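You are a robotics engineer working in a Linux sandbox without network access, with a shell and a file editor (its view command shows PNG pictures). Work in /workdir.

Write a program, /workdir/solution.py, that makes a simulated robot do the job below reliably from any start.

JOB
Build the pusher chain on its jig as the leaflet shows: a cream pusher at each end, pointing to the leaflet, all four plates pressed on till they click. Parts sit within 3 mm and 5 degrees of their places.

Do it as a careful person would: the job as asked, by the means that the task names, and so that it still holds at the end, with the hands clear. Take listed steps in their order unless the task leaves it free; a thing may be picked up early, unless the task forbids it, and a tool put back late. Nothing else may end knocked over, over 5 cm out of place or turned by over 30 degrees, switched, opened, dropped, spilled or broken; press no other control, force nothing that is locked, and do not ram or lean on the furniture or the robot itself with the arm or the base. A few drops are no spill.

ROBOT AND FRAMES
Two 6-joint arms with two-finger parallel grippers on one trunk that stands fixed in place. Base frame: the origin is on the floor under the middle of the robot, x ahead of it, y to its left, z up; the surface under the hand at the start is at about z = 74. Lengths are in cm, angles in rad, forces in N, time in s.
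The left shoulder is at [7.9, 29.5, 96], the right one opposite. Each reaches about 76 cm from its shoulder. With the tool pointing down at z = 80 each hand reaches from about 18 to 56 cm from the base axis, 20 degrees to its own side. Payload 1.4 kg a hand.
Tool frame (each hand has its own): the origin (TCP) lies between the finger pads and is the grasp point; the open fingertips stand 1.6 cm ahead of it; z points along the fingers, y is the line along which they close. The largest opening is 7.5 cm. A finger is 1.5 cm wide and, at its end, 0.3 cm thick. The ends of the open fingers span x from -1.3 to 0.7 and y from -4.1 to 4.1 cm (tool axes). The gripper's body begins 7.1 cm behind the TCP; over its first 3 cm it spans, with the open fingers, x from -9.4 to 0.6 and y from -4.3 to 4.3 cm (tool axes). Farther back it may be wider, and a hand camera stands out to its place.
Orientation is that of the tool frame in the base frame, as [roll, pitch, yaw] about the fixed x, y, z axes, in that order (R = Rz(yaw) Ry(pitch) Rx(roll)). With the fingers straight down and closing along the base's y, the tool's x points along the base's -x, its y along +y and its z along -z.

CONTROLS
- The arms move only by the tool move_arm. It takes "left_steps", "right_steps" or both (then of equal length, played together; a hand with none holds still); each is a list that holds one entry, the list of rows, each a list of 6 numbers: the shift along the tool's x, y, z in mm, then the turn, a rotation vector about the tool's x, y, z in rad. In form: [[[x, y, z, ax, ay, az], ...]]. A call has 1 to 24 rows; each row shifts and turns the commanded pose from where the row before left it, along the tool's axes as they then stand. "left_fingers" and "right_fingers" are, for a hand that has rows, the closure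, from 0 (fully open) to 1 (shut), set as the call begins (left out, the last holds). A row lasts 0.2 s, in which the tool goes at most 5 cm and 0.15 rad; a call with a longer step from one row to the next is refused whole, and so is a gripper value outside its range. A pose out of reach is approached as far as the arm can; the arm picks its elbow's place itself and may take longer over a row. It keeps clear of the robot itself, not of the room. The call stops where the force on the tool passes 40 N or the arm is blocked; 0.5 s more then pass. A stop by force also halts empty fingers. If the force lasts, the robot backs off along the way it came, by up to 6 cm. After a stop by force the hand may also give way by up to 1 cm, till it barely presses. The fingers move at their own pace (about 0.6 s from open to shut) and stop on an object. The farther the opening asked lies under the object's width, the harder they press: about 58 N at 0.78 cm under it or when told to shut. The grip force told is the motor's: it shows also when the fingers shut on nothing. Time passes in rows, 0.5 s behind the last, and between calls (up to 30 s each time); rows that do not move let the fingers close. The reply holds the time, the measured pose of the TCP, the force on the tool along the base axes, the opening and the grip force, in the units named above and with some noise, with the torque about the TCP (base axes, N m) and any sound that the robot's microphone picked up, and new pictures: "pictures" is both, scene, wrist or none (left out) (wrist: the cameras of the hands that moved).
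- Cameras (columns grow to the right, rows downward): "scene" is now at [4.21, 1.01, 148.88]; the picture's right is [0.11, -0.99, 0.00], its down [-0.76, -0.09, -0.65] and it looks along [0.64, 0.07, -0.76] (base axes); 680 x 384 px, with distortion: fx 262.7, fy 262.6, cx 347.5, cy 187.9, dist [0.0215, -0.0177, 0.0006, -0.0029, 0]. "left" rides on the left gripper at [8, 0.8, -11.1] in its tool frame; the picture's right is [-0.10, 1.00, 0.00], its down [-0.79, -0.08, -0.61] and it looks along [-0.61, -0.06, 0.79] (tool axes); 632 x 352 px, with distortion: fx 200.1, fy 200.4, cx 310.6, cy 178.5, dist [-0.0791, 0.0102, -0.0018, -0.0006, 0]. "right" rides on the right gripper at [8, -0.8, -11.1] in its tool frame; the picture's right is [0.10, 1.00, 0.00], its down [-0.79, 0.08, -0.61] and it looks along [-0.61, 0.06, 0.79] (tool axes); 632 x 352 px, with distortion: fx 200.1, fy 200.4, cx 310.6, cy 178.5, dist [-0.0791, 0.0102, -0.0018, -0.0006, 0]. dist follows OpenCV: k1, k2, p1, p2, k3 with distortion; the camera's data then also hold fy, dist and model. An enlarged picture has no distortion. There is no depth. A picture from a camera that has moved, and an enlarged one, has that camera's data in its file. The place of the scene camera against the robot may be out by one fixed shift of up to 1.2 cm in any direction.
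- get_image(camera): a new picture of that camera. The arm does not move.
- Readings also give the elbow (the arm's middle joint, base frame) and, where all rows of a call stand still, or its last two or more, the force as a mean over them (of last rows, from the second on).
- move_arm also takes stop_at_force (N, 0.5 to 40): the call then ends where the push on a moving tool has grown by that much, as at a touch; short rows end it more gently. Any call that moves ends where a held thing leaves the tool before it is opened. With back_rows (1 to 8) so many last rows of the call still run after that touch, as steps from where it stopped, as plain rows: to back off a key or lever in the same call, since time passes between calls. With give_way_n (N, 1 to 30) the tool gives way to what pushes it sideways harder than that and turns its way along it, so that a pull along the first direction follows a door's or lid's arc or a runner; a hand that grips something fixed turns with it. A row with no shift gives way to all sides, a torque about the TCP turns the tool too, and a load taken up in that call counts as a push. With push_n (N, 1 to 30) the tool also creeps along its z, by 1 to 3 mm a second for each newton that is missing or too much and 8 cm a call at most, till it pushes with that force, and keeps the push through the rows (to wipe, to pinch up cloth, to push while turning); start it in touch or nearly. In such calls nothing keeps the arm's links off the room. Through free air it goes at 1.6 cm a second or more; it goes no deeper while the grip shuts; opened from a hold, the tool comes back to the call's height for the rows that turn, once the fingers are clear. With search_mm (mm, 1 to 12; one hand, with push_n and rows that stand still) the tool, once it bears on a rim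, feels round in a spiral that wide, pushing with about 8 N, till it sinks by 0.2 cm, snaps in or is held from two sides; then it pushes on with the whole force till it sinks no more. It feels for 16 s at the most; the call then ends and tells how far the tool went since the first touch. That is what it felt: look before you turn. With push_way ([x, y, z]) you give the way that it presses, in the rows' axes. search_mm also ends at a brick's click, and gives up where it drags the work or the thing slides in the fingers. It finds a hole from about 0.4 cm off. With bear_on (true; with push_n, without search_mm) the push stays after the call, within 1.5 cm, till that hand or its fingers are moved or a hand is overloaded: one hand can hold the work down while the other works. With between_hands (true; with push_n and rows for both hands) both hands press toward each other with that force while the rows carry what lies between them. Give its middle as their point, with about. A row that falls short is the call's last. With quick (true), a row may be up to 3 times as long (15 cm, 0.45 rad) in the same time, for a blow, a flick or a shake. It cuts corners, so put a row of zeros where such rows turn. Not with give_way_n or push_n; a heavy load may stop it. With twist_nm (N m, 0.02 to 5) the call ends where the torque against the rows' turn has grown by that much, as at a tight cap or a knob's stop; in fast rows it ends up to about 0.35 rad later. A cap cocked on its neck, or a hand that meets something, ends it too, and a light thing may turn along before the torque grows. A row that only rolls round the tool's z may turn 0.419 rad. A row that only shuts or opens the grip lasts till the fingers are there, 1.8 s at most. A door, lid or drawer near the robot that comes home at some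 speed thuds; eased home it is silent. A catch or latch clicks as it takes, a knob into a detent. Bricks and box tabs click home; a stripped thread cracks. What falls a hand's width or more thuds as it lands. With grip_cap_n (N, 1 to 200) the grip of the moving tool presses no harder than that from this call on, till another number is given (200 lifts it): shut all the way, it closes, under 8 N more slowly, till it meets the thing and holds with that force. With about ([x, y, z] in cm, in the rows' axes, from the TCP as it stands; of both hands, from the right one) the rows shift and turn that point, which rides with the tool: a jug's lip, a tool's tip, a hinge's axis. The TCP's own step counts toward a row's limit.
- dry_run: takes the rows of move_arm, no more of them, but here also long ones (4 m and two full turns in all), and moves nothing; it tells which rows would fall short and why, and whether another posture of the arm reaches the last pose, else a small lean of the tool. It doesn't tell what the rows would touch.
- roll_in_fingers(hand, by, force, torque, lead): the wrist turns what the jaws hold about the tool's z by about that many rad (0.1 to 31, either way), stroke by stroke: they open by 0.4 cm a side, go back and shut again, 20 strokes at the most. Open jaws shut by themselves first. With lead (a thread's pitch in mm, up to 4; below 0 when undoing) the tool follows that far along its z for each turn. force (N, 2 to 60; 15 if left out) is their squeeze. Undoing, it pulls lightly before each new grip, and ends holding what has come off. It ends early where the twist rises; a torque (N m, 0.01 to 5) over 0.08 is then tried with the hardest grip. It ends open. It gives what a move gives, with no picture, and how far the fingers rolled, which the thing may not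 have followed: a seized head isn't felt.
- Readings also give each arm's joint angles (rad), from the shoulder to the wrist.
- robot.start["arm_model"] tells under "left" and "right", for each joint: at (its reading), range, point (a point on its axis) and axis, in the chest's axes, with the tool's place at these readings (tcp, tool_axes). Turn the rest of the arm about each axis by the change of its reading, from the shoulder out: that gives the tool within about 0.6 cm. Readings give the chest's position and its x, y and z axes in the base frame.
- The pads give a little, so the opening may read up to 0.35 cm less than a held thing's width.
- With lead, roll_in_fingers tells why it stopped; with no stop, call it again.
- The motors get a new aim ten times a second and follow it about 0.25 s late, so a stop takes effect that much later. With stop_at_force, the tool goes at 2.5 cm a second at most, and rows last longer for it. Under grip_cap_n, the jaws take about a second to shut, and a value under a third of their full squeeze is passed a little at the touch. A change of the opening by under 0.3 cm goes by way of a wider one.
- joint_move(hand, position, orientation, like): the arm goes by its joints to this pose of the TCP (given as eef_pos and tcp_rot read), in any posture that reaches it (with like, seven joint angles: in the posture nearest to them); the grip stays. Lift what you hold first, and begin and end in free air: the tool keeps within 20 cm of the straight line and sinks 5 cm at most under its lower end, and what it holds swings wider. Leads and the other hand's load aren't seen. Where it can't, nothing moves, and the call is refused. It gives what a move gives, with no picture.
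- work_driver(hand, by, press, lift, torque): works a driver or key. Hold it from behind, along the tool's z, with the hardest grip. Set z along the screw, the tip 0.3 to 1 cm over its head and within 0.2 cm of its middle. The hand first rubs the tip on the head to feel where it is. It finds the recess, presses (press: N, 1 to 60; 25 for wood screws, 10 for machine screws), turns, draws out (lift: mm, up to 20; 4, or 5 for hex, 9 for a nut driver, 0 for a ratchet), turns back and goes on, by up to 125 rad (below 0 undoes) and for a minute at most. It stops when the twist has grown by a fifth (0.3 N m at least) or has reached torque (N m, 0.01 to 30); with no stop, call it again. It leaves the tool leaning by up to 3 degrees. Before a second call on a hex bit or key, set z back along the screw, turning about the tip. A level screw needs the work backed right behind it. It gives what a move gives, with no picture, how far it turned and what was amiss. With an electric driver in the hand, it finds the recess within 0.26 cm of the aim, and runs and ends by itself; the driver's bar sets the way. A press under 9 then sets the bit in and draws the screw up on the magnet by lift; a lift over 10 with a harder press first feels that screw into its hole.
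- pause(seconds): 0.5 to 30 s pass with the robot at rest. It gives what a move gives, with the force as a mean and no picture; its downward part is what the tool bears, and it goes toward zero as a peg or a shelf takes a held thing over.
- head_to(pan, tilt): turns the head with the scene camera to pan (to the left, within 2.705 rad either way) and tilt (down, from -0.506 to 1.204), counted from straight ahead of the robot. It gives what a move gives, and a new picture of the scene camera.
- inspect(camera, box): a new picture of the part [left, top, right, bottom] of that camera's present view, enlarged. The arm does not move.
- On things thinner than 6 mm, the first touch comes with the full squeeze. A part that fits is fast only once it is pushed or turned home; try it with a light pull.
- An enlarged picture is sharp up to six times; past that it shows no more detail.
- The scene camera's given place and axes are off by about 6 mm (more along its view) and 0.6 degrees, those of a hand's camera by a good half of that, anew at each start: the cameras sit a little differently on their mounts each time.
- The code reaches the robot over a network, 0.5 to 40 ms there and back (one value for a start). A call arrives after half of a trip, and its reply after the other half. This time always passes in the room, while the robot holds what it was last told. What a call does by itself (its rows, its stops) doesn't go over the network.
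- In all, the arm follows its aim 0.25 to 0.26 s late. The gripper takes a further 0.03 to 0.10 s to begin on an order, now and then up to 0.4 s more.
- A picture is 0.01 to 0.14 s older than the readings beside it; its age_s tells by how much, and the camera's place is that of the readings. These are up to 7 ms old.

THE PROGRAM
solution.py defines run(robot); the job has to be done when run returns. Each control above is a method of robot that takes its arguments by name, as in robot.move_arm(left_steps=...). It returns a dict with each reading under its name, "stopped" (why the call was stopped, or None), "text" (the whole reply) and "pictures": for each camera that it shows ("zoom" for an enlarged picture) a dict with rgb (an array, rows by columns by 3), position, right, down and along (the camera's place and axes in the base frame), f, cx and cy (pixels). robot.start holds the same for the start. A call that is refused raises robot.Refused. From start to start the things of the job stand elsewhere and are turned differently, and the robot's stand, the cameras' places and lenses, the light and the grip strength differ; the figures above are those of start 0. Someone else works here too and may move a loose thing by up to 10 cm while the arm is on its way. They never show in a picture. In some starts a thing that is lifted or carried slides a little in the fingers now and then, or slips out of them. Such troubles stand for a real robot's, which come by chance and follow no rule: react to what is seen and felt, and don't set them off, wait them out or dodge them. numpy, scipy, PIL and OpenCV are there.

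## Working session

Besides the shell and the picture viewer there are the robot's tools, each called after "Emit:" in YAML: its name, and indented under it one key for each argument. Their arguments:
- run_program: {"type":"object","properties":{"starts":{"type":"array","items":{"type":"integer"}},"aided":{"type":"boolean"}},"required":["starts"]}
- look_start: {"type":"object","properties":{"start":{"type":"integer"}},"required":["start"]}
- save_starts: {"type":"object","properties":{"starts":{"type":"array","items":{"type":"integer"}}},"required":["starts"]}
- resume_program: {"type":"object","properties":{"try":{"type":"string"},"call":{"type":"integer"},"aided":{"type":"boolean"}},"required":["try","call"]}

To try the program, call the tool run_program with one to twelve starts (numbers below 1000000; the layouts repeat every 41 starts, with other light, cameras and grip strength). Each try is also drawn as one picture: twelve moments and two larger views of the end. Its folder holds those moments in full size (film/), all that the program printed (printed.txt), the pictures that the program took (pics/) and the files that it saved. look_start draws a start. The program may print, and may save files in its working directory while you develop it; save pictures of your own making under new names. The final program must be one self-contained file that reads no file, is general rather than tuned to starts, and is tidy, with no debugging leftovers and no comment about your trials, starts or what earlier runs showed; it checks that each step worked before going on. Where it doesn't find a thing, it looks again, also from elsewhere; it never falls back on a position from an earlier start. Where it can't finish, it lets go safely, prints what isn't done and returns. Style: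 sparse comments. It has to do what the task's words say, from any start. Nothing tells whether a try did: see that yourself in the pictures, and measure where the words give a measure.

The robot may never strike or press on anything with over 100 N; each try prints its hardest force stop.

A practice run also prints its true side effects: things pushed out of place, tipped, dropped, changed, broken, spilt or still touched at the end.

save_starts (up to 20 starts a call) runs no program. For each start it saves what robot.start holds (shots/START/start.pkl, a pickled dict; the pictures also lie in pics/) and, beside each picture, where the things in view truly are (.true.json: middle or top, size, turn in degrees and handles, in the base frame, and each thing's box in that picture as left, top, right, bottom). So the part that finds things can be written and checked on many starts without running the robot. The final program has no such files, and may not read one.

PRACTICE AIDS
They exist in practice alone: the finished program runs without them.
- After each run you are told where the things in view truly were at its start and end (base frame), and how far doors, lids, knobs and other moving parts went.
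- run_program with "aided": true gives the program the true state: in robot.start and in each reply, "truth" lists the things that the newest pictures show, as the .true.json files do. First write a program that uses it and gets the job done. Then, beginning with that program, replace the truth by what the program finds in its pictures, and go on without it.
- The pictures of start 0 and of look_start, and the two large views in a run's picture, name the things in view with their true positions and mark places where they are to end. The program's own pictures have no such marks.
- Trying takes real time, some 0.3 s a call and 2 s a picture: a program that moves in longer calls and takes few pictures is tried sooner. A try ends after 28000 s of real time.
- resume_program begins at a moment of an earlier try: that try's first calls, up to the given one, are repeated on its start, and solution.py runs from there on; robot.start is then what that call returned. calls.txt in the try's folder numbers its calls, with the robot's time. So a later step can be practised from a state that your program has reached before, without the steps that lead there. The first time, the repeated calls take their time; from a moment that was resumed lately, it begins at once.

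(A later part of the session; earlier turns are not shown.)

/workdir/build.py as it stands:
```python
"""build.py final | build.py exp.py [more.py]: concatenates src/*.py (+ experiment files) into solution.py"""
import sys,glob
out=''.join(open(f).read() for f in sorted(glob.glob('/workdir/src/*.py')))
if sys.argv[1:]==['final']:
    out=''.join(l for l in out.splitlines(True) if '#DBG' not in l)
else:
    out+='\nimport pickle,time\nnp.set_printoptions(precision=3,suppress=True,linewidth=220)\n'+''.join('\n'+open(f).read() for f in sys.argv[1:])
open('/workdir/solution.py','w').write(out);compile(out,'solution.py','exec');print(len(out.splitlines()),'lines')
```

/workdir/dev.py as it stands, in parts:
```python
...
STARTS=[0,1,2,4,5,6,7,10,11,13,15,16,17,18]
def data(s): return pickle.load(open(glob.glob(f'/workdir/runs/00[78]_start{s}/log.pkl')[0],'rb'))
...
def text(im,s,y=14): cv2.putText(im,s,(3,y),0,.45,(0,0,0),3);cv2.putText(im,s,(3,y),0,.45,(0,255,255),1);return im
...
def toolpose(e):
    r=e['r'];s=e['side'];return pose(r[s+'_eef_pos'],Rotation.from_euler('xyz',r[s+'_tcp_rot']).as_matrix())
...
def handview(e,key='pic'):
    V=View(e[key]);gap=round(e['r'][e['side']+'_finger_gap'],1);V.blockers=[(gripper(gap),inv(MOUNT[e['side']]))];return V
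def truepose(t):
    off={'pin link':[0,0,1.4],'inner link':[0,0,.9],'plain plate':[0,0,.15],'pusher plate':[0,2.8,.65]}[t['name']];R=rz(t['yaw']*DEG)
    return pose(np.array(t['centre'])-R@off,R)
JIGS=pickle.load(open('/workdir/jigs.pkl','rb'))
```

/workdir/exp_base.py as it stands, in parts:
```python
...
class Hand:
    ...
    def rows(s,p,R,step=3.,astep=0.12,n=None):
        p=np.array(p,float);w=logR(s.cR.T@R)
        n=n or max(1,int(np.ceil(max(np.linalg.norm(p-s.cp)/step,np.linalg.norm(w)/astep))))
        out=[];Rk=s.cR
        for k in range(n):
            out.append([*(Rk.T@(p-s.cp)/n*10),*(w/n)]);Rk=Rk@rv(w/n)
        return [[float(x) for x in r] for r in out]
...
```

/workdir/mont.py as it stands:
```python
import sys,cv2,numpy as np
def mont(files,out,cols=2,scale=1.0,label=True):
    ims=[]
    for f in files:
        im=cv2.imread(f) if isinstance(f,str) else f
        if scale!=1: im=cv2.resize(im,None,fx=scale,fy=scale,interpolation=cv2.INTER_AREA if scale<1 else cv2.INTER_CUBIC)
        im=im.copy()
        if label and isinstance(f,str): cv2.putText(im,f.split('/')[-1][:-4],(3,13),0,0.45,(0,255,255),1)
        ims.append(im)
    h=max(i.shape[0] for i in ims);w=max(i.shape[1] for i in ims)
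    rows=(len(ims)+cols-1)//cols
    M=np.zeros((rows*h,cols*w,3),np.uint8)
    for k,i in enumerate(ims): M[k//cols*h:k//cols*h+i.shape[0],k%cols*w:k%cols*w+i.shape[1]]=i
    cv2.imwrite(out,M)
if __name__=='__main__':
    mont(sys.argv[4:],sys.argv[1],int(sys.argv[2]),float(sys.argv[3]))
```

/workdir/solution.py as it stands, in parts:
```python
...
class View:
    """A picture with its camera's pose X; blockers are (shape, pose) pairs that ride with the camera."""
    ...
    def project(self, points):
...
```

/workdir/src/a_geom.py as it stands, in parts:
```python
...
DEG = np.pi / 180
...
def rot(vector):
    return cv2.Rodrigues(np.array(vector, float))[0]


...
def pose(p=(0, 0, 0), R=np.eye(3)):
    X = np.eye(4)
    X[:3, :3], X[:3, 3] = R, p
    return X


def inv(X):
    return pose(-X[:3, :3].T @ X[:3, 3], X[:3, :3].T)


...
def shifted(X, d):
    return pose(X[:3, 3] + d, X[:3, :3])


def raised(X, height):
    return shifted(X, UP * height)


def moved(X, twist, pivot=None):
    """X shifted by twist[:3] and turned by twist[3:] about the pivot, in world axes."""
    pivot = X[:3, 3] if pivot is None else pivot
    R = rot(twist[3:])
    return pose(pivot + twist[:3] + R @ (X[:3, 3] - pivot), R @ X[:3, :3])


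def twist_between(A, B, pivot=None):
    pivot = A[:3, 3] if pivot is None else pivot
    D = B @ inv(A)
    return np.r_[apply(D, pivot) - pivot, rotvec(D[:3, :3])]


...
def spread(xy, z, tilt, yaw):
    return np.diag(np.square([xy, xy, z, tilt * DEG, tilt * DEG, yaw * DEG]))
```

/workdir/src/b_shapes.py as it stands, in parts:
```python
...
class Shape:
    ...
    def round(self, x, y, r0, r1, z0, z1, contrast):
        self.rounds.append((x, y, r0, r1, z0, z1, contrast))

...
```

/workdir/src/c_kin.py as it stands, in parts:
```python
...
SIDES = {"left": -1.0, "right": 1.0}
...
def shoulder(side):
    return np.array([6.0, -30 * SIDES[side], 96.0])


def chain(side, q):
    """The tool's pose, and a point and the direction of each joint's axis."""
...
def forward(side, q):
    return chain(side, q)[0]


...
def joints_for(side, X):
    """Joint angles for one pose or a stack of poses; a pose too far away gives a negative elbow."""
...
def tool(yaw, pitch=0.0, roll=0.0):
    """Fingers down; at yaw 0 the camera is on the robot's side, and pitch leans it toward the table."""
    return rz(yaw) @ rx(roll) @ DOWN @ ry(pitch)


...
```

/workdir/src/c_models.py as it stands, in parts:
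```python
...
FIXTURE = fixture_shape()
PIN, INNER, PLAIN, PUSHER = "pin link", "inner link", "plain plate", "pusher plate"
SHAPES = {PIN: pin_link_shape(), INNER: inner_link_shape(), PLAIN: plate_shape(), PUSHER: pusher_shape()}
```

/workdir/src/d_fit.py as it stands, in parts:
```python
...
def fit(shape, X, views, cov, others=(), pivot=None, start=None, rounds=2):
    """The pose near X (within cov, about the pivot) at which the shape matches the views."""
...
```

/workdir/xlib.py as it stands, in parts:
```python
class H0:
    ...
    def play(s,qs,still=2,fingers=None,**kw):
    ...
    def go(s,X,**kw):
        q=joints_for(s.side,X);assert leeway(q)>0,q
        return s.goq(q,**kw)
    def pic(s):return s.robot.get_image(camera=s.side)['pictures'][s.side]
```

```bash
cd /workdir && cat > t3.py <<'EOF'
import pickle,numpy as np
np.set_printoptions(precision=3,suppress=True,linewidth=200)
G=pickle.load(open('lin.pkl','rb'))
U=np.r_[[57.3]*18,[100]*6,1,1,1,[57.3]*3,1,1,1,[57.3]*3,[57.3]*6]
def em(off,fixmean,show=True):
    mu=np.zeros(42);sig=np.r_[[.03]*6,[.005]*6,[.002]*6,[.01]*6,[.35]*3,[.008]*3,1,1,.3,.005,.005,.02,[.002]*6];noise=np.array([.06,.06,.06,.003,.003,.003])
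    for it in range(120):
        sig[off]=1e-7;mu[off]=0;mu[fixmean]=0
        xs=[];vs=[];rs=[];Hm=0;bm=0;ll=0
        for s,side,A,Y in G:
            w=np.tile(noise**-2,len(Y)//6);H=A.T@(A*w[:,None])+np.diag(sig**-2);P=np.linalg.inv(H);x=mu+P@A.T@(w*(Y-A@mu));xs.append(x);vs.append(np.diag(P))
            rs.append(((Y-A@x)**2+np.einsum('ij,jk,ik->i',A,P,A)).reshape(-1,6))
            K=np.diag(w)-(w[:,None]*A)@P@(A.T*w);Hm=Hm+A.T@K@A;bm=bm+A.T@K@Y
            ll+=-.5*(Y-A@mu)@K@(Y-A@mu)+.5*np.log(w).sum()-.5*np.linalg.slogdet(H)[1]-np.log(sig).sum()
        xs=np.array(xs);sig=np.sqrt(((xs-mu)**2).mean(0)+np.mean(vs,0));noise=np.sqrt(np.concatenate(rs).mean(0))
        fr=[i for i in range(42) if i not in off+fixmean];mu[fr]=np.linalg.solve(Hm[np.ix_(fr,fr)]+np.eye(len(fr))*100,bm[fr])
    for k,n in enumerate('dq comp bl gain mount base gbl'.split()):
        if show and sig[6*k:6*k+6].max()>1e-6:print(n,'mean',(mu*U)[6*k:6*k+6],'sd',(sig*U)[6*k:6*k+6])
    print('noise',noise*[10,10,10,57.3,57.3,57.3],'ll',ll,'\n')
r=lambda a,b:list(range(a,b))
em([],r(24,36))
em([33,34],r(24,36))
em([33,34]+r(18,24),r(24,36))
em([33,34]+r(18,24),r(0,6)+r(24,36))
em([33,34]+r(18,24)+r(36,42)+r(6,12),r(24,36))
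em([33,34]+r(18,24)+r(36,42)+r(6,18),r(24,36))
EOF
python t3.py
```

```text
dq mean [-0.104 -0.947  0.537  0.877 -0.026 -0.199] sd [0.385 0.053 0.451 2.314 1.134 2.355]
comp mean [-0.     0.258 -0.429  1.445  0.698 -0.154] sd [0.286 0.004 0.023 0.374 0.227 0.21 ]
bl mean [-0.151 -0.018  0.007  0.016 -0.055 -0.041] sd [0.003 0.015 0.017 0.134 0.005 0.01 ]
gain mean [ 0.128 -0.974  1.031  1.219  0.067 -0.006] sd [0.207 0.444 0.478 0.115 0.077 0.012]
mount mean [0. 0. 0. 0. 0. 0.] sd [0.125 0.259 0.509 0.223 0.193 0.169]
base mean [0. 0. 0. 0. 0. 0.] sd [1.258 0.473 0.199 0.185 1.299 0.253]
gbl mean [-0.    -0.947  0.537  0.03   0.048  0.093] sd [0.115 0.049 0.112 0.147 0.019 0.03 ]
noise [0.561 0.488 0.955 0.116 0.169 0.06 ] ll 5993.958409702038 

dq mean [ 0.171 -0.779  0.606 -0.602  0.596 -0.08 ] sd [0.361 0.037 0.31  2.245 1.049 2.347]
comp mean [-0.     0.135 -0.194  1.354  1.314  0.203] sd [0.286 0.003 0.023 0.204 0.078 0.222]
bl mean [-0.14  -0.009 -0.007  0.009 -0.03  -0.025] sd [0.013 0.049 0.026 0.123 0.043 0.009]
gain mean [-0.205 -0.6    0.394  1.497  0.429 -0.058] sd [0.17  0.129 0.576 0.124 0.097 0.018]
mount mean [0. 0. 0. 0. 0. 0.] sd [0.122 0.261 0.476 0.221 0.215 0.165]
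base mean [0. 0. 0. 0. 0. 0.] sd [1.277 0.449 0.099 0.    0.    0.257]
gbl mean [-0.    -0.779  0.606  0.052  0.047 -0.057] sd [0.115 0.036 0.108 0.173 0.017 0.034]
noise [0.691 0.583 1.111 0.266 0.192 0.105] ll 5601.762628938279 

dq mean [ 0.115 -0.839  0.325  0.152  0.582 -0.079] sd [0.363 0.086 1.061 2.515 1.041 2.345]
comp mean [-0.     0.101 -0.109  0.864  0.932  0.085] sd [0.286 0.028 0.023 0.188 0.083 0.222]
bl mean [-0.143 -0.02  -0.005  0.017 -0.036 -0.039] sd [0.02  0.043 0.032 0.128 0.034 0.007]
mount mean [0. 0. 0. 0. 0. 0.] sd [0.119 0.25  0.462 0.23  0.207 0.187]
base mean [0. 0. 0. 0. 0. 0.] sd [1.257 0.434 0.54  0.    0.    0.257]
gbl mean [-0.    -0.839  0.325  0.032  0.052  0.044] sd [0.115 0.069 0.114 0.158 0.017 0.034]
noise [0.678 0.608 1.155 0.279 0.189 0.106] ll 5545.443295126077 

dq mean [0. 0. 0. 0. 0. 0.] sd [0.371 0.084 1.062 2.52  1.192 2.346]
comp mean [-0.     0.101 -0.103  0.864  0.934  0.086] sd [0.286 0.028 0.023 0.194 0.083 0.222]
bl mean [-0.143 -0.021 -0.005  0.017 -0.036 -0.039] sd [0.02  0.043 0.032 0.128 0.034 0.007]
mount mean [0. 0. 0. 0. 0. 0.] sd [0.119 0.25  0.462 0.23  0.208 0.186]
base mean [0. 0. 0. 0. 0. 0.] sd [1.264 0.424 0.531 0.    0.    0.277]
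gbl mean [-0.    -1.658  0.625  0.032  0.05   0.044] sd [0.115 0.068 0.114 0.158 0.018 0.034]
noise [0.68  0.611 1.155 0.279 0.189 0.106] ll 5540.6361714014465 

dq mean [ 0.073 -0.234  0.015  0.029  0.566 -0.116] sd [0.359 0.085 1.229 2.827 1.032 2.322]
bl mean [-0.149 -0.005 -0.057 -0.054 -0.028 -0.04 ] sd [0.025 0.047 0.047 0.093 0.032 0.008]
mount mean [0. 0. 0. 0. 0. 0.] sd [0.122 0.355 0.598 0.36  0.177 0.203]
base mean [0. 0. 0. 0. 0. 0.] sd [1.265 0.422 0.796 0.    0.    0.238]
noise [0.996 0.677 1.313 0.268 0.304 0.108] ll 5315.534822742784 

dq mean [ 0.076 -0.104  0.28  -0.372  0.591 -0.155] sd [0.361 0.44  0.977 2.404 1.027 2.335]
mount mean [0. 0. 0. 0. 0. 0.] sd [0.098 0.315 0.528 0.357 0.227 0.132]
base mean [0. 0. 0. 0. 0. 0.] sd [1.277 0.422 0.364 0.    0.    0.23 ]
noise [1.392 1.379 1.289 0.282 0.308 0.181] ll 5019.975639246993 
```

```bash
cd /workdir && cat > t1.py <<'EOF'
exec(open('dev.py').read())
cal=pickle.load(open('cal.pkl','rb'))
out={}
for s in STARTS:
    log=data(s)['log'];rows=[]
    for i,e in enumerate(log):
        if 'truth' not in e or e['truth']['tilt']>0:continue
        t=e['truth'];X=truepose(t);V=handview(e,'zoom');S=SHAPES[t['name']]
        f=max((fit(S,X,[V],spread(.9,.9,3,4),rounds=3) for k in range(3)),key=lambda f:f.score)
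        if f.score<{PIN:.6,INNER:.7,PLAIN:.85,PUSHER:.7}[t['name']]:continue
        rows.append(dict(name=t['name'],side=e['side'],q=joints_for(e['side'],toolpose(e)),qc=e['qc'],prev=log[i-1]['qc'],C=inv(f.X)@V.X,told=V.X,score=f.score,info=f.info,X=f.X,true=X))
    out[s]=rows;print(s,np.round([r['score'] for r in rows],2))
pickle.dump(out,open('calp.pkl','wb'))
EOF
time python t1.py
```

```text
0 [0.78 0.77 0.79 0.93 0.91 0.96 0.86 0.81 0.79 0.82]
1 [0.7  0.82 0.79 0.81 0.79 0.82 0.8  0.82 0.79 1.   0.91]
2 [0.77 0.77 0.78 0.84 0.76 0.84 0.81 0.97 0.98 0.87 0.89]
4 [0.82 0.82 0.81 0.86 0.86 0.88 0.85]
5 [0.75 0.78 0.75 0.78 0.98 0.98 0.84 0.85 0.79 0.89]
6 [0.79 0.79 0.82 0.87 0.75 1.   0.86 0.89 0.76]
7 [0.73 0.78 0.79 0.69 0.98 0.97 0.88 0.79 0.83 0.84 0.98 0.98]
10 [0.83 0.86 0.82 0.87 0.95 0.86 0.88]
11 [0.69 0.75 0.67 0.73 0.78 0.81 0.85 0.81]
13 [0.84 0.78 0.73 0.82 0.99 0.99 0.83 0.88 0.81 0.79 0.82 0.83]
15 [0.78 0.76 0.85 0.91 0.78 0.85 0.87]
16 [0.81 0.83 0.84 0.94 0.86 0.86 0.84]
17 [0.83 0.81 0.86 0.88 0.86 0.78 0.8  0.82 0.79]
18 [0.82 0.85 0.78 0.79 0.99 0.99 0.86 0.89 0.83 0.88 0.85 0.88 0.87]
real	0m17.607s
user	0m23.978s
sys	0m0.511s
```

```bash
cd /workdir && cat > t2.py <<'EOF'
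exec(open('dev.py').read())
cal=pickle.load(open('cal.pkl','rb'));calp=pickle.load(open('calp.pkl','rb'))
def torque(side,q):
    X,P,A=chain(side,q)
    ms=[((P[1]+P[2])/2,1.3,2),((P[2]+P[3])/2,1.0,3),(P[4],.6,4),(P[4]+(X[:3,3]-P[4])*.4,.9,6)]
    return np.array([sum(np.cross(c-P[j],[0,0,-9.81*m])@A[j]/100 for c,m,n in ms if j<n) for j in range(6)])
def model(side,r,x):
    dq,comp,bl,gain,mo,ba,gbl,jig=x.reshape(8,6);s=SIDES[side]
    X=forward(side,r['q']+dq+comp*r['t']+bl*r['d']+gain*(r['q']-Q0)+gbl*np.tanh(r['t']/.1)*[0,0,0,1,1,1]);X=moved(X,ba*[1,s,1,s,1,s],shoulder(side))
    if 'true' not in r:X=moved(X,-jig,np.array([48,0,74.]))
    return X@r['M']@pose(mo[:3],rot(mo[3:])),X
Q0=np.array([0,.7,1.4,.9,1.57,0])
G=[]
for s in STARTS:
  for side in SIDES:
    rows=[r for r in cal[s]['rows'] if r['side']==side];J=cal[s]['J']
    for i,r in enumerate(rows):r['prev']=rows[i-1]['qc'] if i else r['qc']
    rows=rows[1:]+[r for r in calp[s] if r['side']==side]
    for r in rows:r['t']=torque(side,r['q']);r['d']=np.clip((r['qc']-r['prev'])/.02,-1,1);r['M']=inv(forward(side,r['q']))@r['told']
    x=np.zeros(48)
    for it in range(2):
        O=[]
        for r in rows:
            C,X=model(side,r,x);T=r.get('true',J);piv=T[:3,3] if 'true' in r else X[:3,3]+X[:3,2]*8;e=twist_between(C,T@r['C'],piv)
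            a=np.array([twist_between(C,model(side,r,x+d*1e-4)[0],piv)/1e-4 for d in np.eye(48)]).T
            cov=np.linalg.inv(r['info']+np.eye(6)*1e-3)*4+spread(.03,.01,0,.3) if 'true' in r else np.zeros((6,6))
            O.append((a,e+a@x,cov,r.get('name'),r['q'],X[:3,3]))
        sig=np.r_[[.04]*6,[1e-6]*18,[.35]*3,[.008]*3,[.3]*3,[.02]*3,[1e-6]*6,1,1,1e-6,1e-6,1e-6,.02];H=np.diag(sig**-2);b=0
        for a,y,cov,*_ in O:W=np.linalg.inv(cov+spread(.1,.1,.2,.2));H=H+a.T@W@a;b=b+a.T@W@y
        x=np.linalg.solve(H,b)
    G.append((s,side,O))
pickle.dump(G,open('lin.pkl','wb'))
EOF
time python t2.py; cat > t3.py <<'EOF'
import pickle,numpy as np,scipy.linalg as sl
np.set_printoptions(precision=3,suppress=True,linewidth=200)
G=pickle.load(open('lin.pkl','rb'))
u=[1,1,1,57.3,57.3,57.3];U=np.r_[[57.3]*18,[100]*6,u,u,[57.3]*6,u]
def em(off,fixmean,show=True):
    mu=np.zeros(48);sig=np.r_[[.03]*6,[.005]*6,[.002]*6,[.01]*6,[.35]*3,[.008]*3,.2,.2,.2,.005,.005,.005,[.002]*6,1,1,.02,.001,.001,.01];noise=np.array([.06,.06,.06,.003,.003,.003])
    for it in range(60):
        sig[off]=1e-7;mu[off]=0;mu[fixmean]=0
        xs=[];vs=[];rs=[];Hm=0;bm=0;ll=0;rp={}
        for s,side,O in G:
            A=np.concatenate([o[0] for o in O]);Y=np.concatenate([o[1] for o in O]);Ws=[np.linalg.inv(o[2]+np.diag(noise**2)) for o in O];W=sl.block_diag(*Ws)
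            H=A.T@W@A+np.diag(sig**-2);P=np.linalg.inv(H);x=mu+P@A.T@W@(Y-A@mu);xs.append(x);vs.append(np.diag(P))
            R=(Y-A@x).reshape(-1,6);jig=np.array([o[3] is None for o in O])
            rs.append((R**2+np.einsum('ij,jk,ik->i',A,P,A).reshape(-1,6))[jig])
            for o,r in zip(O,R):rp.setdefault(o[3],[]).append(r)
            K=W-W@A@P@A.T@W;Hm=Hm+A.T@K@A;bm=bm+A.T@K@Y
            ll+=-.5*(Y-A@mu)@K@(Y-A@mu)+.5*np.linalg.slogdet(W)[1]-.5*np.linalg.slogdet(H)[1]-np.log(sig).sum()
        xs=np.array(xs);sig=np.sqrt(((xs-mu)**2).mean(0)+np.mean(vs,0));noise=np.sqrt(np.concatenate(rs).mean(0))
        fr=[i for i in range(48) if i not in off+fixmean];mu[fr]=np.linalg.solve(Hm[np.ix_(fr,fr)]+np.eye(len(fr))*100,bm[fr])
    for k,n in enumerate('dq comp bl gain mount base gbl jig'.split()):
        if show and sig[6*k:6*k+6].max()>1e-6:print(n,'mean',(mu*U)[6*k:6*k+6],'sd',(sig*U)[6*k:6*k+6])
    print('noise',noise*[10,10,10,57.3,57.3,57.3],'ll',ll)
    for k,v in rp.items():print('  ',k,np.mean(v,0)*[10,10,10,57.3,57.3,57.3],np.std(v,0)*[10,10,10,57.3,57.3,57.3])
    print()
r=lambda a,b:list(range(a,b))
em([],r(24,30))
em(r(18,24),r(24,30))
em(r(18,24)+r(30,36),r(24,30))
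EOF
time python t3.py
```

```text
dq mean [ 0.758  0.319  0.792  0.333 -0.065 -0.053] sd [0.189 0.137 0.114 2.223 1.116 2.204]
comp mean [ 0.     0.067 -0.261  1.173  0.433  0.08 ] sd [0.286 0.005 0.068 0.351 0.33  0.239]
bl mean [-0.143 -0.026  0.011  0.02  -0.053 -0.042] sd [0.005 0.01  0.009 0.089 0.008 0.012]
gain mean [ 0.084  0.409  0.237  0.371 -0.705 -0.   ] sd [0.159 0.13  0.4   0.182 0.149 0.011]
mount mean [0. 0. 0. 0. 0. 0.] sd [0.13  0.24  0.49  0.24  0.168 0.183]
base mean [-0.012  0.003 -0.093  0.076 -0.952 -0.826] sd [0.97  0.333 0.089 0.124 0.158 0.212]
gbl mean [0.    0.    0.    0.013 0.011 0.057] sd [0.115 0.115 0.115 0.121 0.037 0.04 ]
jig mean [ 0.07  -0.061  0.006 -0.027  0.573 -0.08 ] sd [0.74  0.418 0.044 0.112 0.193 0.343]
noise [0.8   0.557 1.017 0.107 0.178 0.064] ll 7270.5423709178685
   None [-0.002  0.001 -0.     0.001 -0.004 -0.   ] [0.663 0.449 0.941 0.088 0.155 0.056]
   pin link [ 0.016 -0.19   0.121 -0.001  0.034 -0.042] [0.403 0.513 0.541 0.639 0.173 0.318]
   pusher plate [-0.208  0.277 -0.049  0.058 -0.014  0.144] [0.736 0.505 0.531 0.377 0.203 0.278]
   plain plate [ 0.226  0.225 -0.566  0.172 -0.287  0.091] [0.755 0.425 0.895 0.331 0.517 0.266]
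   inner link [-0.076  0.004  0.223 -0.142  0.054  0.022] [1.116 0.47  0.526 0.487 0.5   0.322]

dq mean [ 0.588  0.023  0.98   0.373 -0.069 -0.036] sd [0.187 0.188 0.334 2.216 1.098 2.194]
comp mean [-0.     0.091 -0.309  1.063  0.938  0.234] sd [0.286 0.03  0.077 0.346 0.422 0.231]
bl mean [-0.14  -0.026  0.018  0.026 -0.058 -0.043] sd [0.01  0.011 0.01  0.101 0.007 0.008]
mount mean [0. 0. 0. 0. 0. 0.] sd [0.13  0.243 0.501 0.212 0.17  0.191]
base mean [-0.014 -0.004 -0.148  0.055 -0.915 -0.635] sd [0.968 0.312 0.079 0.122 0.271 0.208]
gbl mean [-0.    -0.    -0.     0.022  0.007 -0.002] sd [0.115 0.115 0.115 0.111 0.035 0.037]
jig mean [ 0.071 -0.059 -0.    -0.038  0.573 -0.067] sd [0.74  0.42  0.056 0.081 0.172 0.357]
noise [0.823 0.613 1.064 0.111 0.189 0.067] ll 7222.798082234315
   None [-0.002  0.001  0.     0.001 -0.003  0.   ] [0.683 0.502 0.981 0.091 0.166 0.06 ]
   pin link [ 0.005 -0.156  0.09  -0.004  0.034 -0.044] [0.388 0.503 0.551 0.642 0.173 0.316]
   pusher plate [-0.189  0.201 -0.06   0.064 -0.001  0.114] [0.727 0.528 0.475 0.366 0.209 0.276]
   plain plate [ 0.305  0.195 -0.519  0.202 -0.308  0.084] [0.772 0.418 0.935 0.328 0.509 0.261]
   inner link [-0.075  0.011  0.214 -0.131  0.032  0.02 ] [1.012 0.48  0.535 0.483 0.488 0.326]

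dq mean [-0.092 -0.677  0.561  0.416 -0.022 -0.105] sd [0.595 1.581 2.187 3.17  1.04  2.062]
comp mean [-0.     0.078 -0.189  0.915  0.731  0.26 ] sd [0.286 0.051 0.04  0.203 0.399 0.23 ]
bl mean [-0.145 -0.031 -0.01  -0.002 -0.026 -0.046] sd [0.02  0.009 0.064 0.064 0.04  0.007]
mount mean [0. 0. 0. 0. 0. 0.] sd [0.18  0.291 0.493 0.217 0.169 0.193]
gbl mean [-0.    -0.    -0.     0.036  0.012 -0.01 ] sd [0.115 0.115 0.115 0.113 0.077 0.036]
jig mean [ 0.029 -0.014  0.022 -0.024  0.923 -0.056] sd [0.872 0.44  0.137 0.303 0.207 0.439]
noise [1.605 1.246 1.123 0.178 0.205 0.069] ll 6309.280906144626
   None [-0.003  0.001 -0.001 -0.001 -0.004  0.   ] [1.398 1.07  1.014 0.152 0.175 0.061]
   pin link [-0.102 -1.088  0.002 -0.09  -0.218 -0.021] [3.098 2.109 0.949 0.69  0.259 0.314]
   pusher plate [ 1.508  0.78  -0.218  0.126 -0.211  0.105] [2.749 2.181 0.704 0.427 0.26  0.251]
   plain plate [ 1.037  0.445 -0.552  0.176 -0.544  0.153] [2.874 1.479 1.04  0.234 0.495 0.292]
   inner link [ 0.637  0.228  0.242 -0.09  -0.147 -0.007] [2.153 2.099 0.76  0.566 0.451 0.327]

real	0m8.253s
user	0m8.376s
sys	0m0.068s

real	0m5.850s
user	0m11.455s
sys	0m0.056s
```

```bash
cd /workdir && cat > e5.py <<'EOF'
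def run(robot):
    L=H0(robot,'left');log=[];rng=np.random.default_rng(0)
    X0=pose([47,8,80.5],tool(0,-20*DEG))
    L.go(pose([40,14,92],tool(0,-20*DEG)));L.go(raised(X0,2))
    q0=joints_for('left',X0);print('up dir',(joints_for('left',raised(X0,1))-q0)*1000)
    up=joints_for('left',raised(X0,1))-q0
    for name,back,prof in [('vert',up*2,[.7,.4,.2,.08,0]),
                           ('all',np.array([.025,-.04,-.03,.06,.03,.03]),[.7,.4,.2,.08,0]),
                           ('allfast',np.array([.025,-.04,-.03,.06,.03,.03]),[.5,0]),
                           ('allslow',np.array([.025,-.04,-.03,.06,.03,.03]),np.linspace(1,0,13)[1:]),
                           ('all2',np.array([.025,-.07,.04,.04,.03,.03]),[.7,.4,.2,.08,0])]:
        E=[];Q=[]
        for k in range(14):
            X=shifted(X0,np.r_[rng.normal(size=2)*.15,0]);q=joints_for('left',X)
            L.play([L.aim+(q+back-L.aim)*a for a in(.5,1)]+[q+back]+[q+back*a for a in prof],still=1)
            E.append(twist_between(X,L.T));Q.append(q-L.q);log.append(dict(name=name,X=X,q=L.q,pic=L.pic() if name in('all','allslow') else None))
        print(name,'mean',np.mean(E[1:],0)*[10,10,10,57,57,57],'sd',np.std(E[1:],0)*[10,10,10,57,57,57],'q sd',np.std(Q[1:],0)*1000)
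    for gain in (.5,.8):
      N=[]
      for k in range(8):
        X=shifted(X0,np.r_[rng.normal(size=2)*.2,0]);tr=[]
        for it in range(12):
            e=X[:3,3]-L.T[:3,3];tr.append(np.linalg.norm(e[:2])*10)
            if tr[-1]<.3:break
            L.go(shifted(forward('left',L.aim),e*gain*[1,1,.3]),still=0)
        print('gain',gain,np.round(tr,1))
    pickle.dump(log,open('log.pkl','wb'))
EOF
python build.py xlib.py e5.py
```

```text
654 lines
```

Emit:
run_program:
  starts: [0,2]
  aided: true

```text
start 0: the program ran to its end; ended at 280 s after 240 calls; force stops 0; side effects: none; picture: runs/011_start0/film.png
truly, at the start (base frame, cm): pin link middle [31.7, 25.1, 75.4], turned 135.0 degrees; inner link middle [47.7, -40.1, 74.9], turned 69.0 degrees; pin link middle [46.0, 16.8, 75.4], turned 84.0 degrees; inner link middle [44.2, -21.2, 74.9], turned -47.0 degrees; pin link middle [38.1, 37.5, 75.4], turned -14.0 degrees; inner link middle [54.1, -23.8, 74.9], turned 153.0 degrees; pin link middle [62.4, 34.4, 75.4], turned -69.0 degrees; inner link middle [32.9, -39.9, 74.9], turned -83.0 degrees; pusher plate middle [39.3, 4.0, 76.3], turned -90.0 degrees; plain plate middle [32.1, 6.8, 74.2], turned 69.0 degrees; plain plate middle [45.8, -10.8, 75.1], turned 177.0 degrees; pusher plate middle [37.5, -8.5, 76.2], turned 21.0 degrees
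truly, at the end (base frame, cm): pin link middle [31.7, 25.1, 75.4], turned 135.0 degrees; inner link middle [47.7, -40.1, 74.9], turned 69.0 degrees; pin link middle [46.0, 16.8, 75.4], turned 84.0 degrees; inner link middle [44.2, -21.2, 74.9], turned -47.0 degrees; pin link middle [38.1, 37.5, 75.4], turned -14.0 degrees; inner link middle [54.1, -23.8, 74.9], turned 153.0 degrees; pin link middle [62.4, 34.4, 75.4], turned -69.0 degrees; inner link middle [32.9, -39.9, 74.9], turned -83.0 degrees; pusher plate middle [39.3, 4.0, 76.3], turned -90.0 degrees; plain plate middle [32.1, 6.8, 74.2], turned 69.0 degrees; plain plate middle [45.8, -10.8, 75.1], turned 177.0 degrees; pusher plate middle [37.5, -8.5, 76.2], turned 21.0 degrees; leaflet middle [76.9, -6.8, 87.3], turned -97.0 degrees
up dir [  0.    -16.235 -14.558  30.792   0.      0.   ]
vert mean [ 1.653 -0.568  5.923 -0.381 -0.422 -0.145] sd [0.449 0.853 0.967 0.077 0.124 0.076] q sd [1.839 2.253 2.68  2.353 1.172 2.883]
all mean [ 0.594 -0.971  6.215 -0.104 -0.79   0.097] sd [0.7   0.709 1.06  0.101 0.202 0.159] q sd [1.264 2.256 5.401 4.702 3.168 2.902]
allfast mean [ 1.368 -1.303  7.954 -0.174 -0.895  0.068] sd [0.671 0.784 1.024 0.105 0.212 0.136] q sd [1.825 3.139 5.33  4.635 2.403 2.963]
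allslow mean [-0.713 -1.079  8.092  0.133 -0.777  0.161] sd [0.522 0.396 0.969 0.159 0.108 0.141] q sd [1.148 2.116 4.538 5.909 2.767 2.675]
all2 mean [-4.789  1.205  6.085  0.526 -0.294  0.257] sd [0.789 0.468 0.878 0.115 0.217 0.168] q sd [0.479 1.991 3.162 4.003 1.229 2.964]
gain 0.5 [8.4 5.5 2.  0.7 0.7 0.3]
gain 0.5 [0.3 0.3 0.3 0.3 0.6 0.2]
gain 0.5 [1.6 1.6 0.7 0.5 0.2]
gain 0.5 [4.6 4.5 1.2 1.1 1.1 0.7 0.8 0.2]
gain 0.5 [3.  1.9 2.2 2.1 1.9 0.7 1.5 0.8 1.  1.  0.9 0.3]
gain 0.5 [2.4 2.5 2.2 0.4 0.5 0.5 0.5 0.5 0.5 0.6 0.6 0.6]
gain 0.5 [1.6 1.2 0.5 0.9 0.9 0.7 0.7 0.7 0.9 0.9 0.8 0.8]
gain 0.5 [1.8 0.8 0.8 0.7 0.6 0.3 1.6 1.6 1.5 0.3 0.3]
gain 0.8 [3.  2.2 2.  1.2 1.1 1.  0.9 1.  1.  1.  1.  0.2]
gain 0.8 [5.5 3.5 1.  0.5 0.5 0.3 0.5 0.5 0.3 0.3 0.3 0.5]
gain 0.8 [5.7 3.3 1.4 0.4 0.1]
gain 0.8 [2.1 2.1 1.8 2.  2.  0.8 0.7 1.1 1.3 1.2 1.1 0.4]
gain 0.8 [4.8 3.5 2.6 2.3 1.2 1.1 1.3 1.2 0.5 0.4 0.6 0.6]
gain 0.8 [4.7 2.4 1.3 0.2]
gain 0.8 [5.9 3.6 2.  0.8 0.8 0.9 1.7 1.8 0.5 0.6 0.5 0.6]
gain 0.8 [2.3 1.7 0.7 0.6 0.6 0.8 0.7 0.7 0.2]

start 2: the program ran to its end; ended at 281 s after 242 calls; force stops 0; side effects: none; picture: runs/011_start2/film.png
truly, at the start (base frame, cm): pin link middle [35.6, 33.9, 75.4], turned -106.0 degrees; inner link middle [52.1, -34.2, 74.9], turned 73.0 degrees; pin link middle [54.9, 35.8, 75.4], turned 143.0 degrees; inner link middle [41.1, -23.9, 74.9], turned -124.0 degrees; pin link middle [65.7, 11.1, 75.4], turned 177.0 degrees; inner link middle [41.3, -35.4, 74.9], turned -178.0 degrees; pin link middle [42.4, 47.5, 75.4], turned 48.0 degrees; inner link middle [52.5, -18.2, 74.9], turned 1.0 degrees; pusher plate middle [30.7, 5.8, 74.8], turned 33.0 degrees; plain plate middle [39.4, 22.3, 74.2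], turned 0.0 degrees; plain plate middle [52.7, -4.8, 75.6], turned 37.0 degrees; pusher plate middle [35.8, -4.8, 76.3], turned -32.0 degrees
truly, at the end (base frame, cm): pin link middle [35.6, 33.9, 75.4], turned -106.0 degrees; inner link middle [52.1, -34.2, 74.9], turned 73.0 degrees; pin link middle [54.9, 35.8, 75.4], turned 143.0 degrees; inner link middle [41.1, -23.9, 74.9], turned -124.0 degrees; pin link middle [65.7, 11.1, 75.4], turned 177.0 degrees; inner link middle [41.3, -35.4, 74.9], turned -178.0 degrees; pin link middle [42.4, 47.5, 75.4], turned 48.0 degrees; inner link middle [52.5, -18.2, 74.9], turned 1.0 degrees; pusher plate middle [30.7, 5.8, 74.8], turned 33.0 degrees; plain plate middle [39.4, 22.3, 74.2], turned 0.0 degrees; plain plate middle [52.7, -4.8, 75.6], turned 37.0 degrees; pusher plate middle [35.8, -4.8, 76.3], turned -32.0 degrees; leaflet middle [83.8, 12.8, 87.3], turned -85.0 degrees
up dir [  0.    -16.235 -14.558  30.792   0.      0.   ]
vert mean [ 1.222 -0.583  5.977 -0.599 -0.4   -0.136] sd [0.39  0.951 0.803 0.064 0.101 0.061] q sd [1.859 1.729 2.819 3.255 0.872 2.501]
all mean [ 0.209 -0.725  5.962  0.055 -0.851  0.15 ] sd [0.688 0.544 1.032 0.132 0.222 0.077] q sd [1.223 3.703 4.723 4.654 2.42  1.396]
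allfast mean [ 1.03  -1.08   7.023 -0.024 -0.974  0.024] sd [0.973 1.276 1.102 0.126 0.177 0.115] q sd [2.408 5.255 8.963 5.887 2.297 3.096]
allslow mean [-0.99  -0.779  7.792  0.27  -0.772  0.157] sd [0.716 0.698 0.957 0.141 0.178 0.152] q sd [2.145 3.241 3.273 4.277 2.892 3.453]
all2 mean [-5.373  1.29   5.408  0.724 -0.136  0.284] sd [0.882 0.642 0.612 0.13  0.124 0.153] q sd [2.273 2.42  3.743 4.289 2.643 3.698]
gain 0.5 [10.7  5.2  1.4  0.6  0.6  0.6  0.5  0.4  0.5  0.7  0.7  1.4]
gain 0.5 [1.5 1.3 1.3 1.6 0.7 0.3 0.4 0.6 0.6 0.6 0.7 0.5]
gain 0.5 [1.3 1.3 0.6 0.4 0.4 0.4 0.2]
gain 0.5 [4.3 4.1 1.  1.  0.3]
gain 0.5 [3.5 3.  2.2 2.2 0.8 1.2 1.2 0.7 0.6 0.6 0.6 0.7]
gain 0.5 [2.1 1.9 0.6 0.2]
gain 0.5 [1.8 1.4 0.9 0.9 0.9 0.9 0.9 0.6 0.6 0.6 0.5 0.3]
gain 0.5 [2.9 2.3 2.1 2.  0.8 1.5 1.3 1.3 0.8 0.7 0.5 0.4]
gain 0.8 [3.1 1.3 1.3 0.9 0.7 0.6 0.7 0.9 0.6 0.5 0.4 0.4]
gain 0.8 [5.6 3.8 0.6 0.4 0.4 0.5 0.3 0.3 0.4 0.6 0.4 0.4]
gain 0.8 [6.3 3.6 0.2]
gain 0.8 [2.3 2.2 0.7 0.2]
gain 0.8 [4.9 3.9 3.  2.1 0.4 0.5 1.5 1.3 1.4 0.3 1.9 1.8]
gain 0.8 [4.9 3.  1.5 0.9 1.7 0.5 1.3 1.2 1.1 0.7 0.7 0.7]
gain 0.8 [6.3 3.8 0.6 0.5 0.5 0.4 0.3 0.5 0.6 0.6 0.5 0.5]
gain 0.8 [2.2 1.3 1.3 0.6 0.4 0.2]
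```

```bash
cd /workdir
cat > t4.py <<'EOF'
exec(open('dev.py').read())
def ortho(V,box,z,k):
    x,y=np.meshgrid(np.arange(box[1],box[0],-1/k),np.arange(box[3],box[2],-1/k),indexing='ij')
    uv=V.project(np.c_[x.ravel(),y.ravel(),np.full(x.size,z)]).reshape(*x.shape,2).astype(np.float32)
    return cv2.remap(V.rgb,uv[...,0],uv[...,1],cv2.INTER_LINEAR),(uv>1).all(2)&(uv<V.size-2).all(2)
ims=[]
for s in (1,10,11,16,17,5):
    D=data(s);J=JIGS[s];box=(J[0,3]-24,J[0,3]+8,J[1,3]-22,J[1,3]+18);out=None
    for t in D['tiles'][:4]:
        im,m=ortho(View(t),box,J[2,3]+.6,13);out=im if out is None else np.where(m[...,None],im,out)
    ims.append(text(out[:,:,::-1].copy(),str(s)));print([ (t['rgb'].shape,round(t['f']/D['scene']['f'],1)) for t in D['tiles']])
mont(ims,'tmp/a.png',3)
EOF
python t4.py
```

```text
[((385, 680, 3), 6.3), ((385, 680, 3), 6.4), ((385, 680, 3), 5.7), ((385, 680, 3), 5.7), ((385, 680, 3), 3.7), ((385, 680, 3), 4.0), ((385, 680, 3), 3.9), ((385, 680, 3), 4.2)]
[((385, 680, 3), 6.0), ((385, 680, 3), 6.0), ((385, 680, 3), 5.4), ((385, 680, 3), 5.3), ((385, 680, 3), 3.4), ((385, 680, 3), 3.7), ((385, 680, 3), 3.5), ((385, 680, 3), 3.8)]
[((385, 680, 3), 5.9), ((385, 680, 3), 6.0), ((385, 680, 3), 5.3), ((385, 680, 3), 5.4), ((385, 680, 3), 3.3), ((385, 680, 3), 3.6), ((385, 680, 3), 3.5), ((385, 680, 3), 3.7)]
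[((385, 680, 3), 6.0), ((385, 680, 3), 6.0), ((385, 680, 3), 5.4), ((385, 680, 3), 5.3), ((385, 680, 3), 3.5), ((385, 680, 3), 3.8), ((385, 680, 3), 3.7), ((385, 680, 3), 3.9)]
[((385, 680, 3), 6.2), ((385, 680, 3), 6.2), ((385, 680, 3), 5.4), ((385, 680, 3), 5.4), ((385, 680, 3), 3.7), ((385, 680, 3), 4.0), ((385, 680, 3), 3.9), ((385, 680, 3), 4.2)]
[((385, 680, 3), 6.2), ((385, 680, 3), 6.2), ((385, 680, 3), 5.4), ((385, 680, 3), 5.4), ((385, 680, 3), 3.8), ((385, 680, 3), 4.1), ((385, 680, 3), 3.9), ((385, 680, 3), 4.2)]
```

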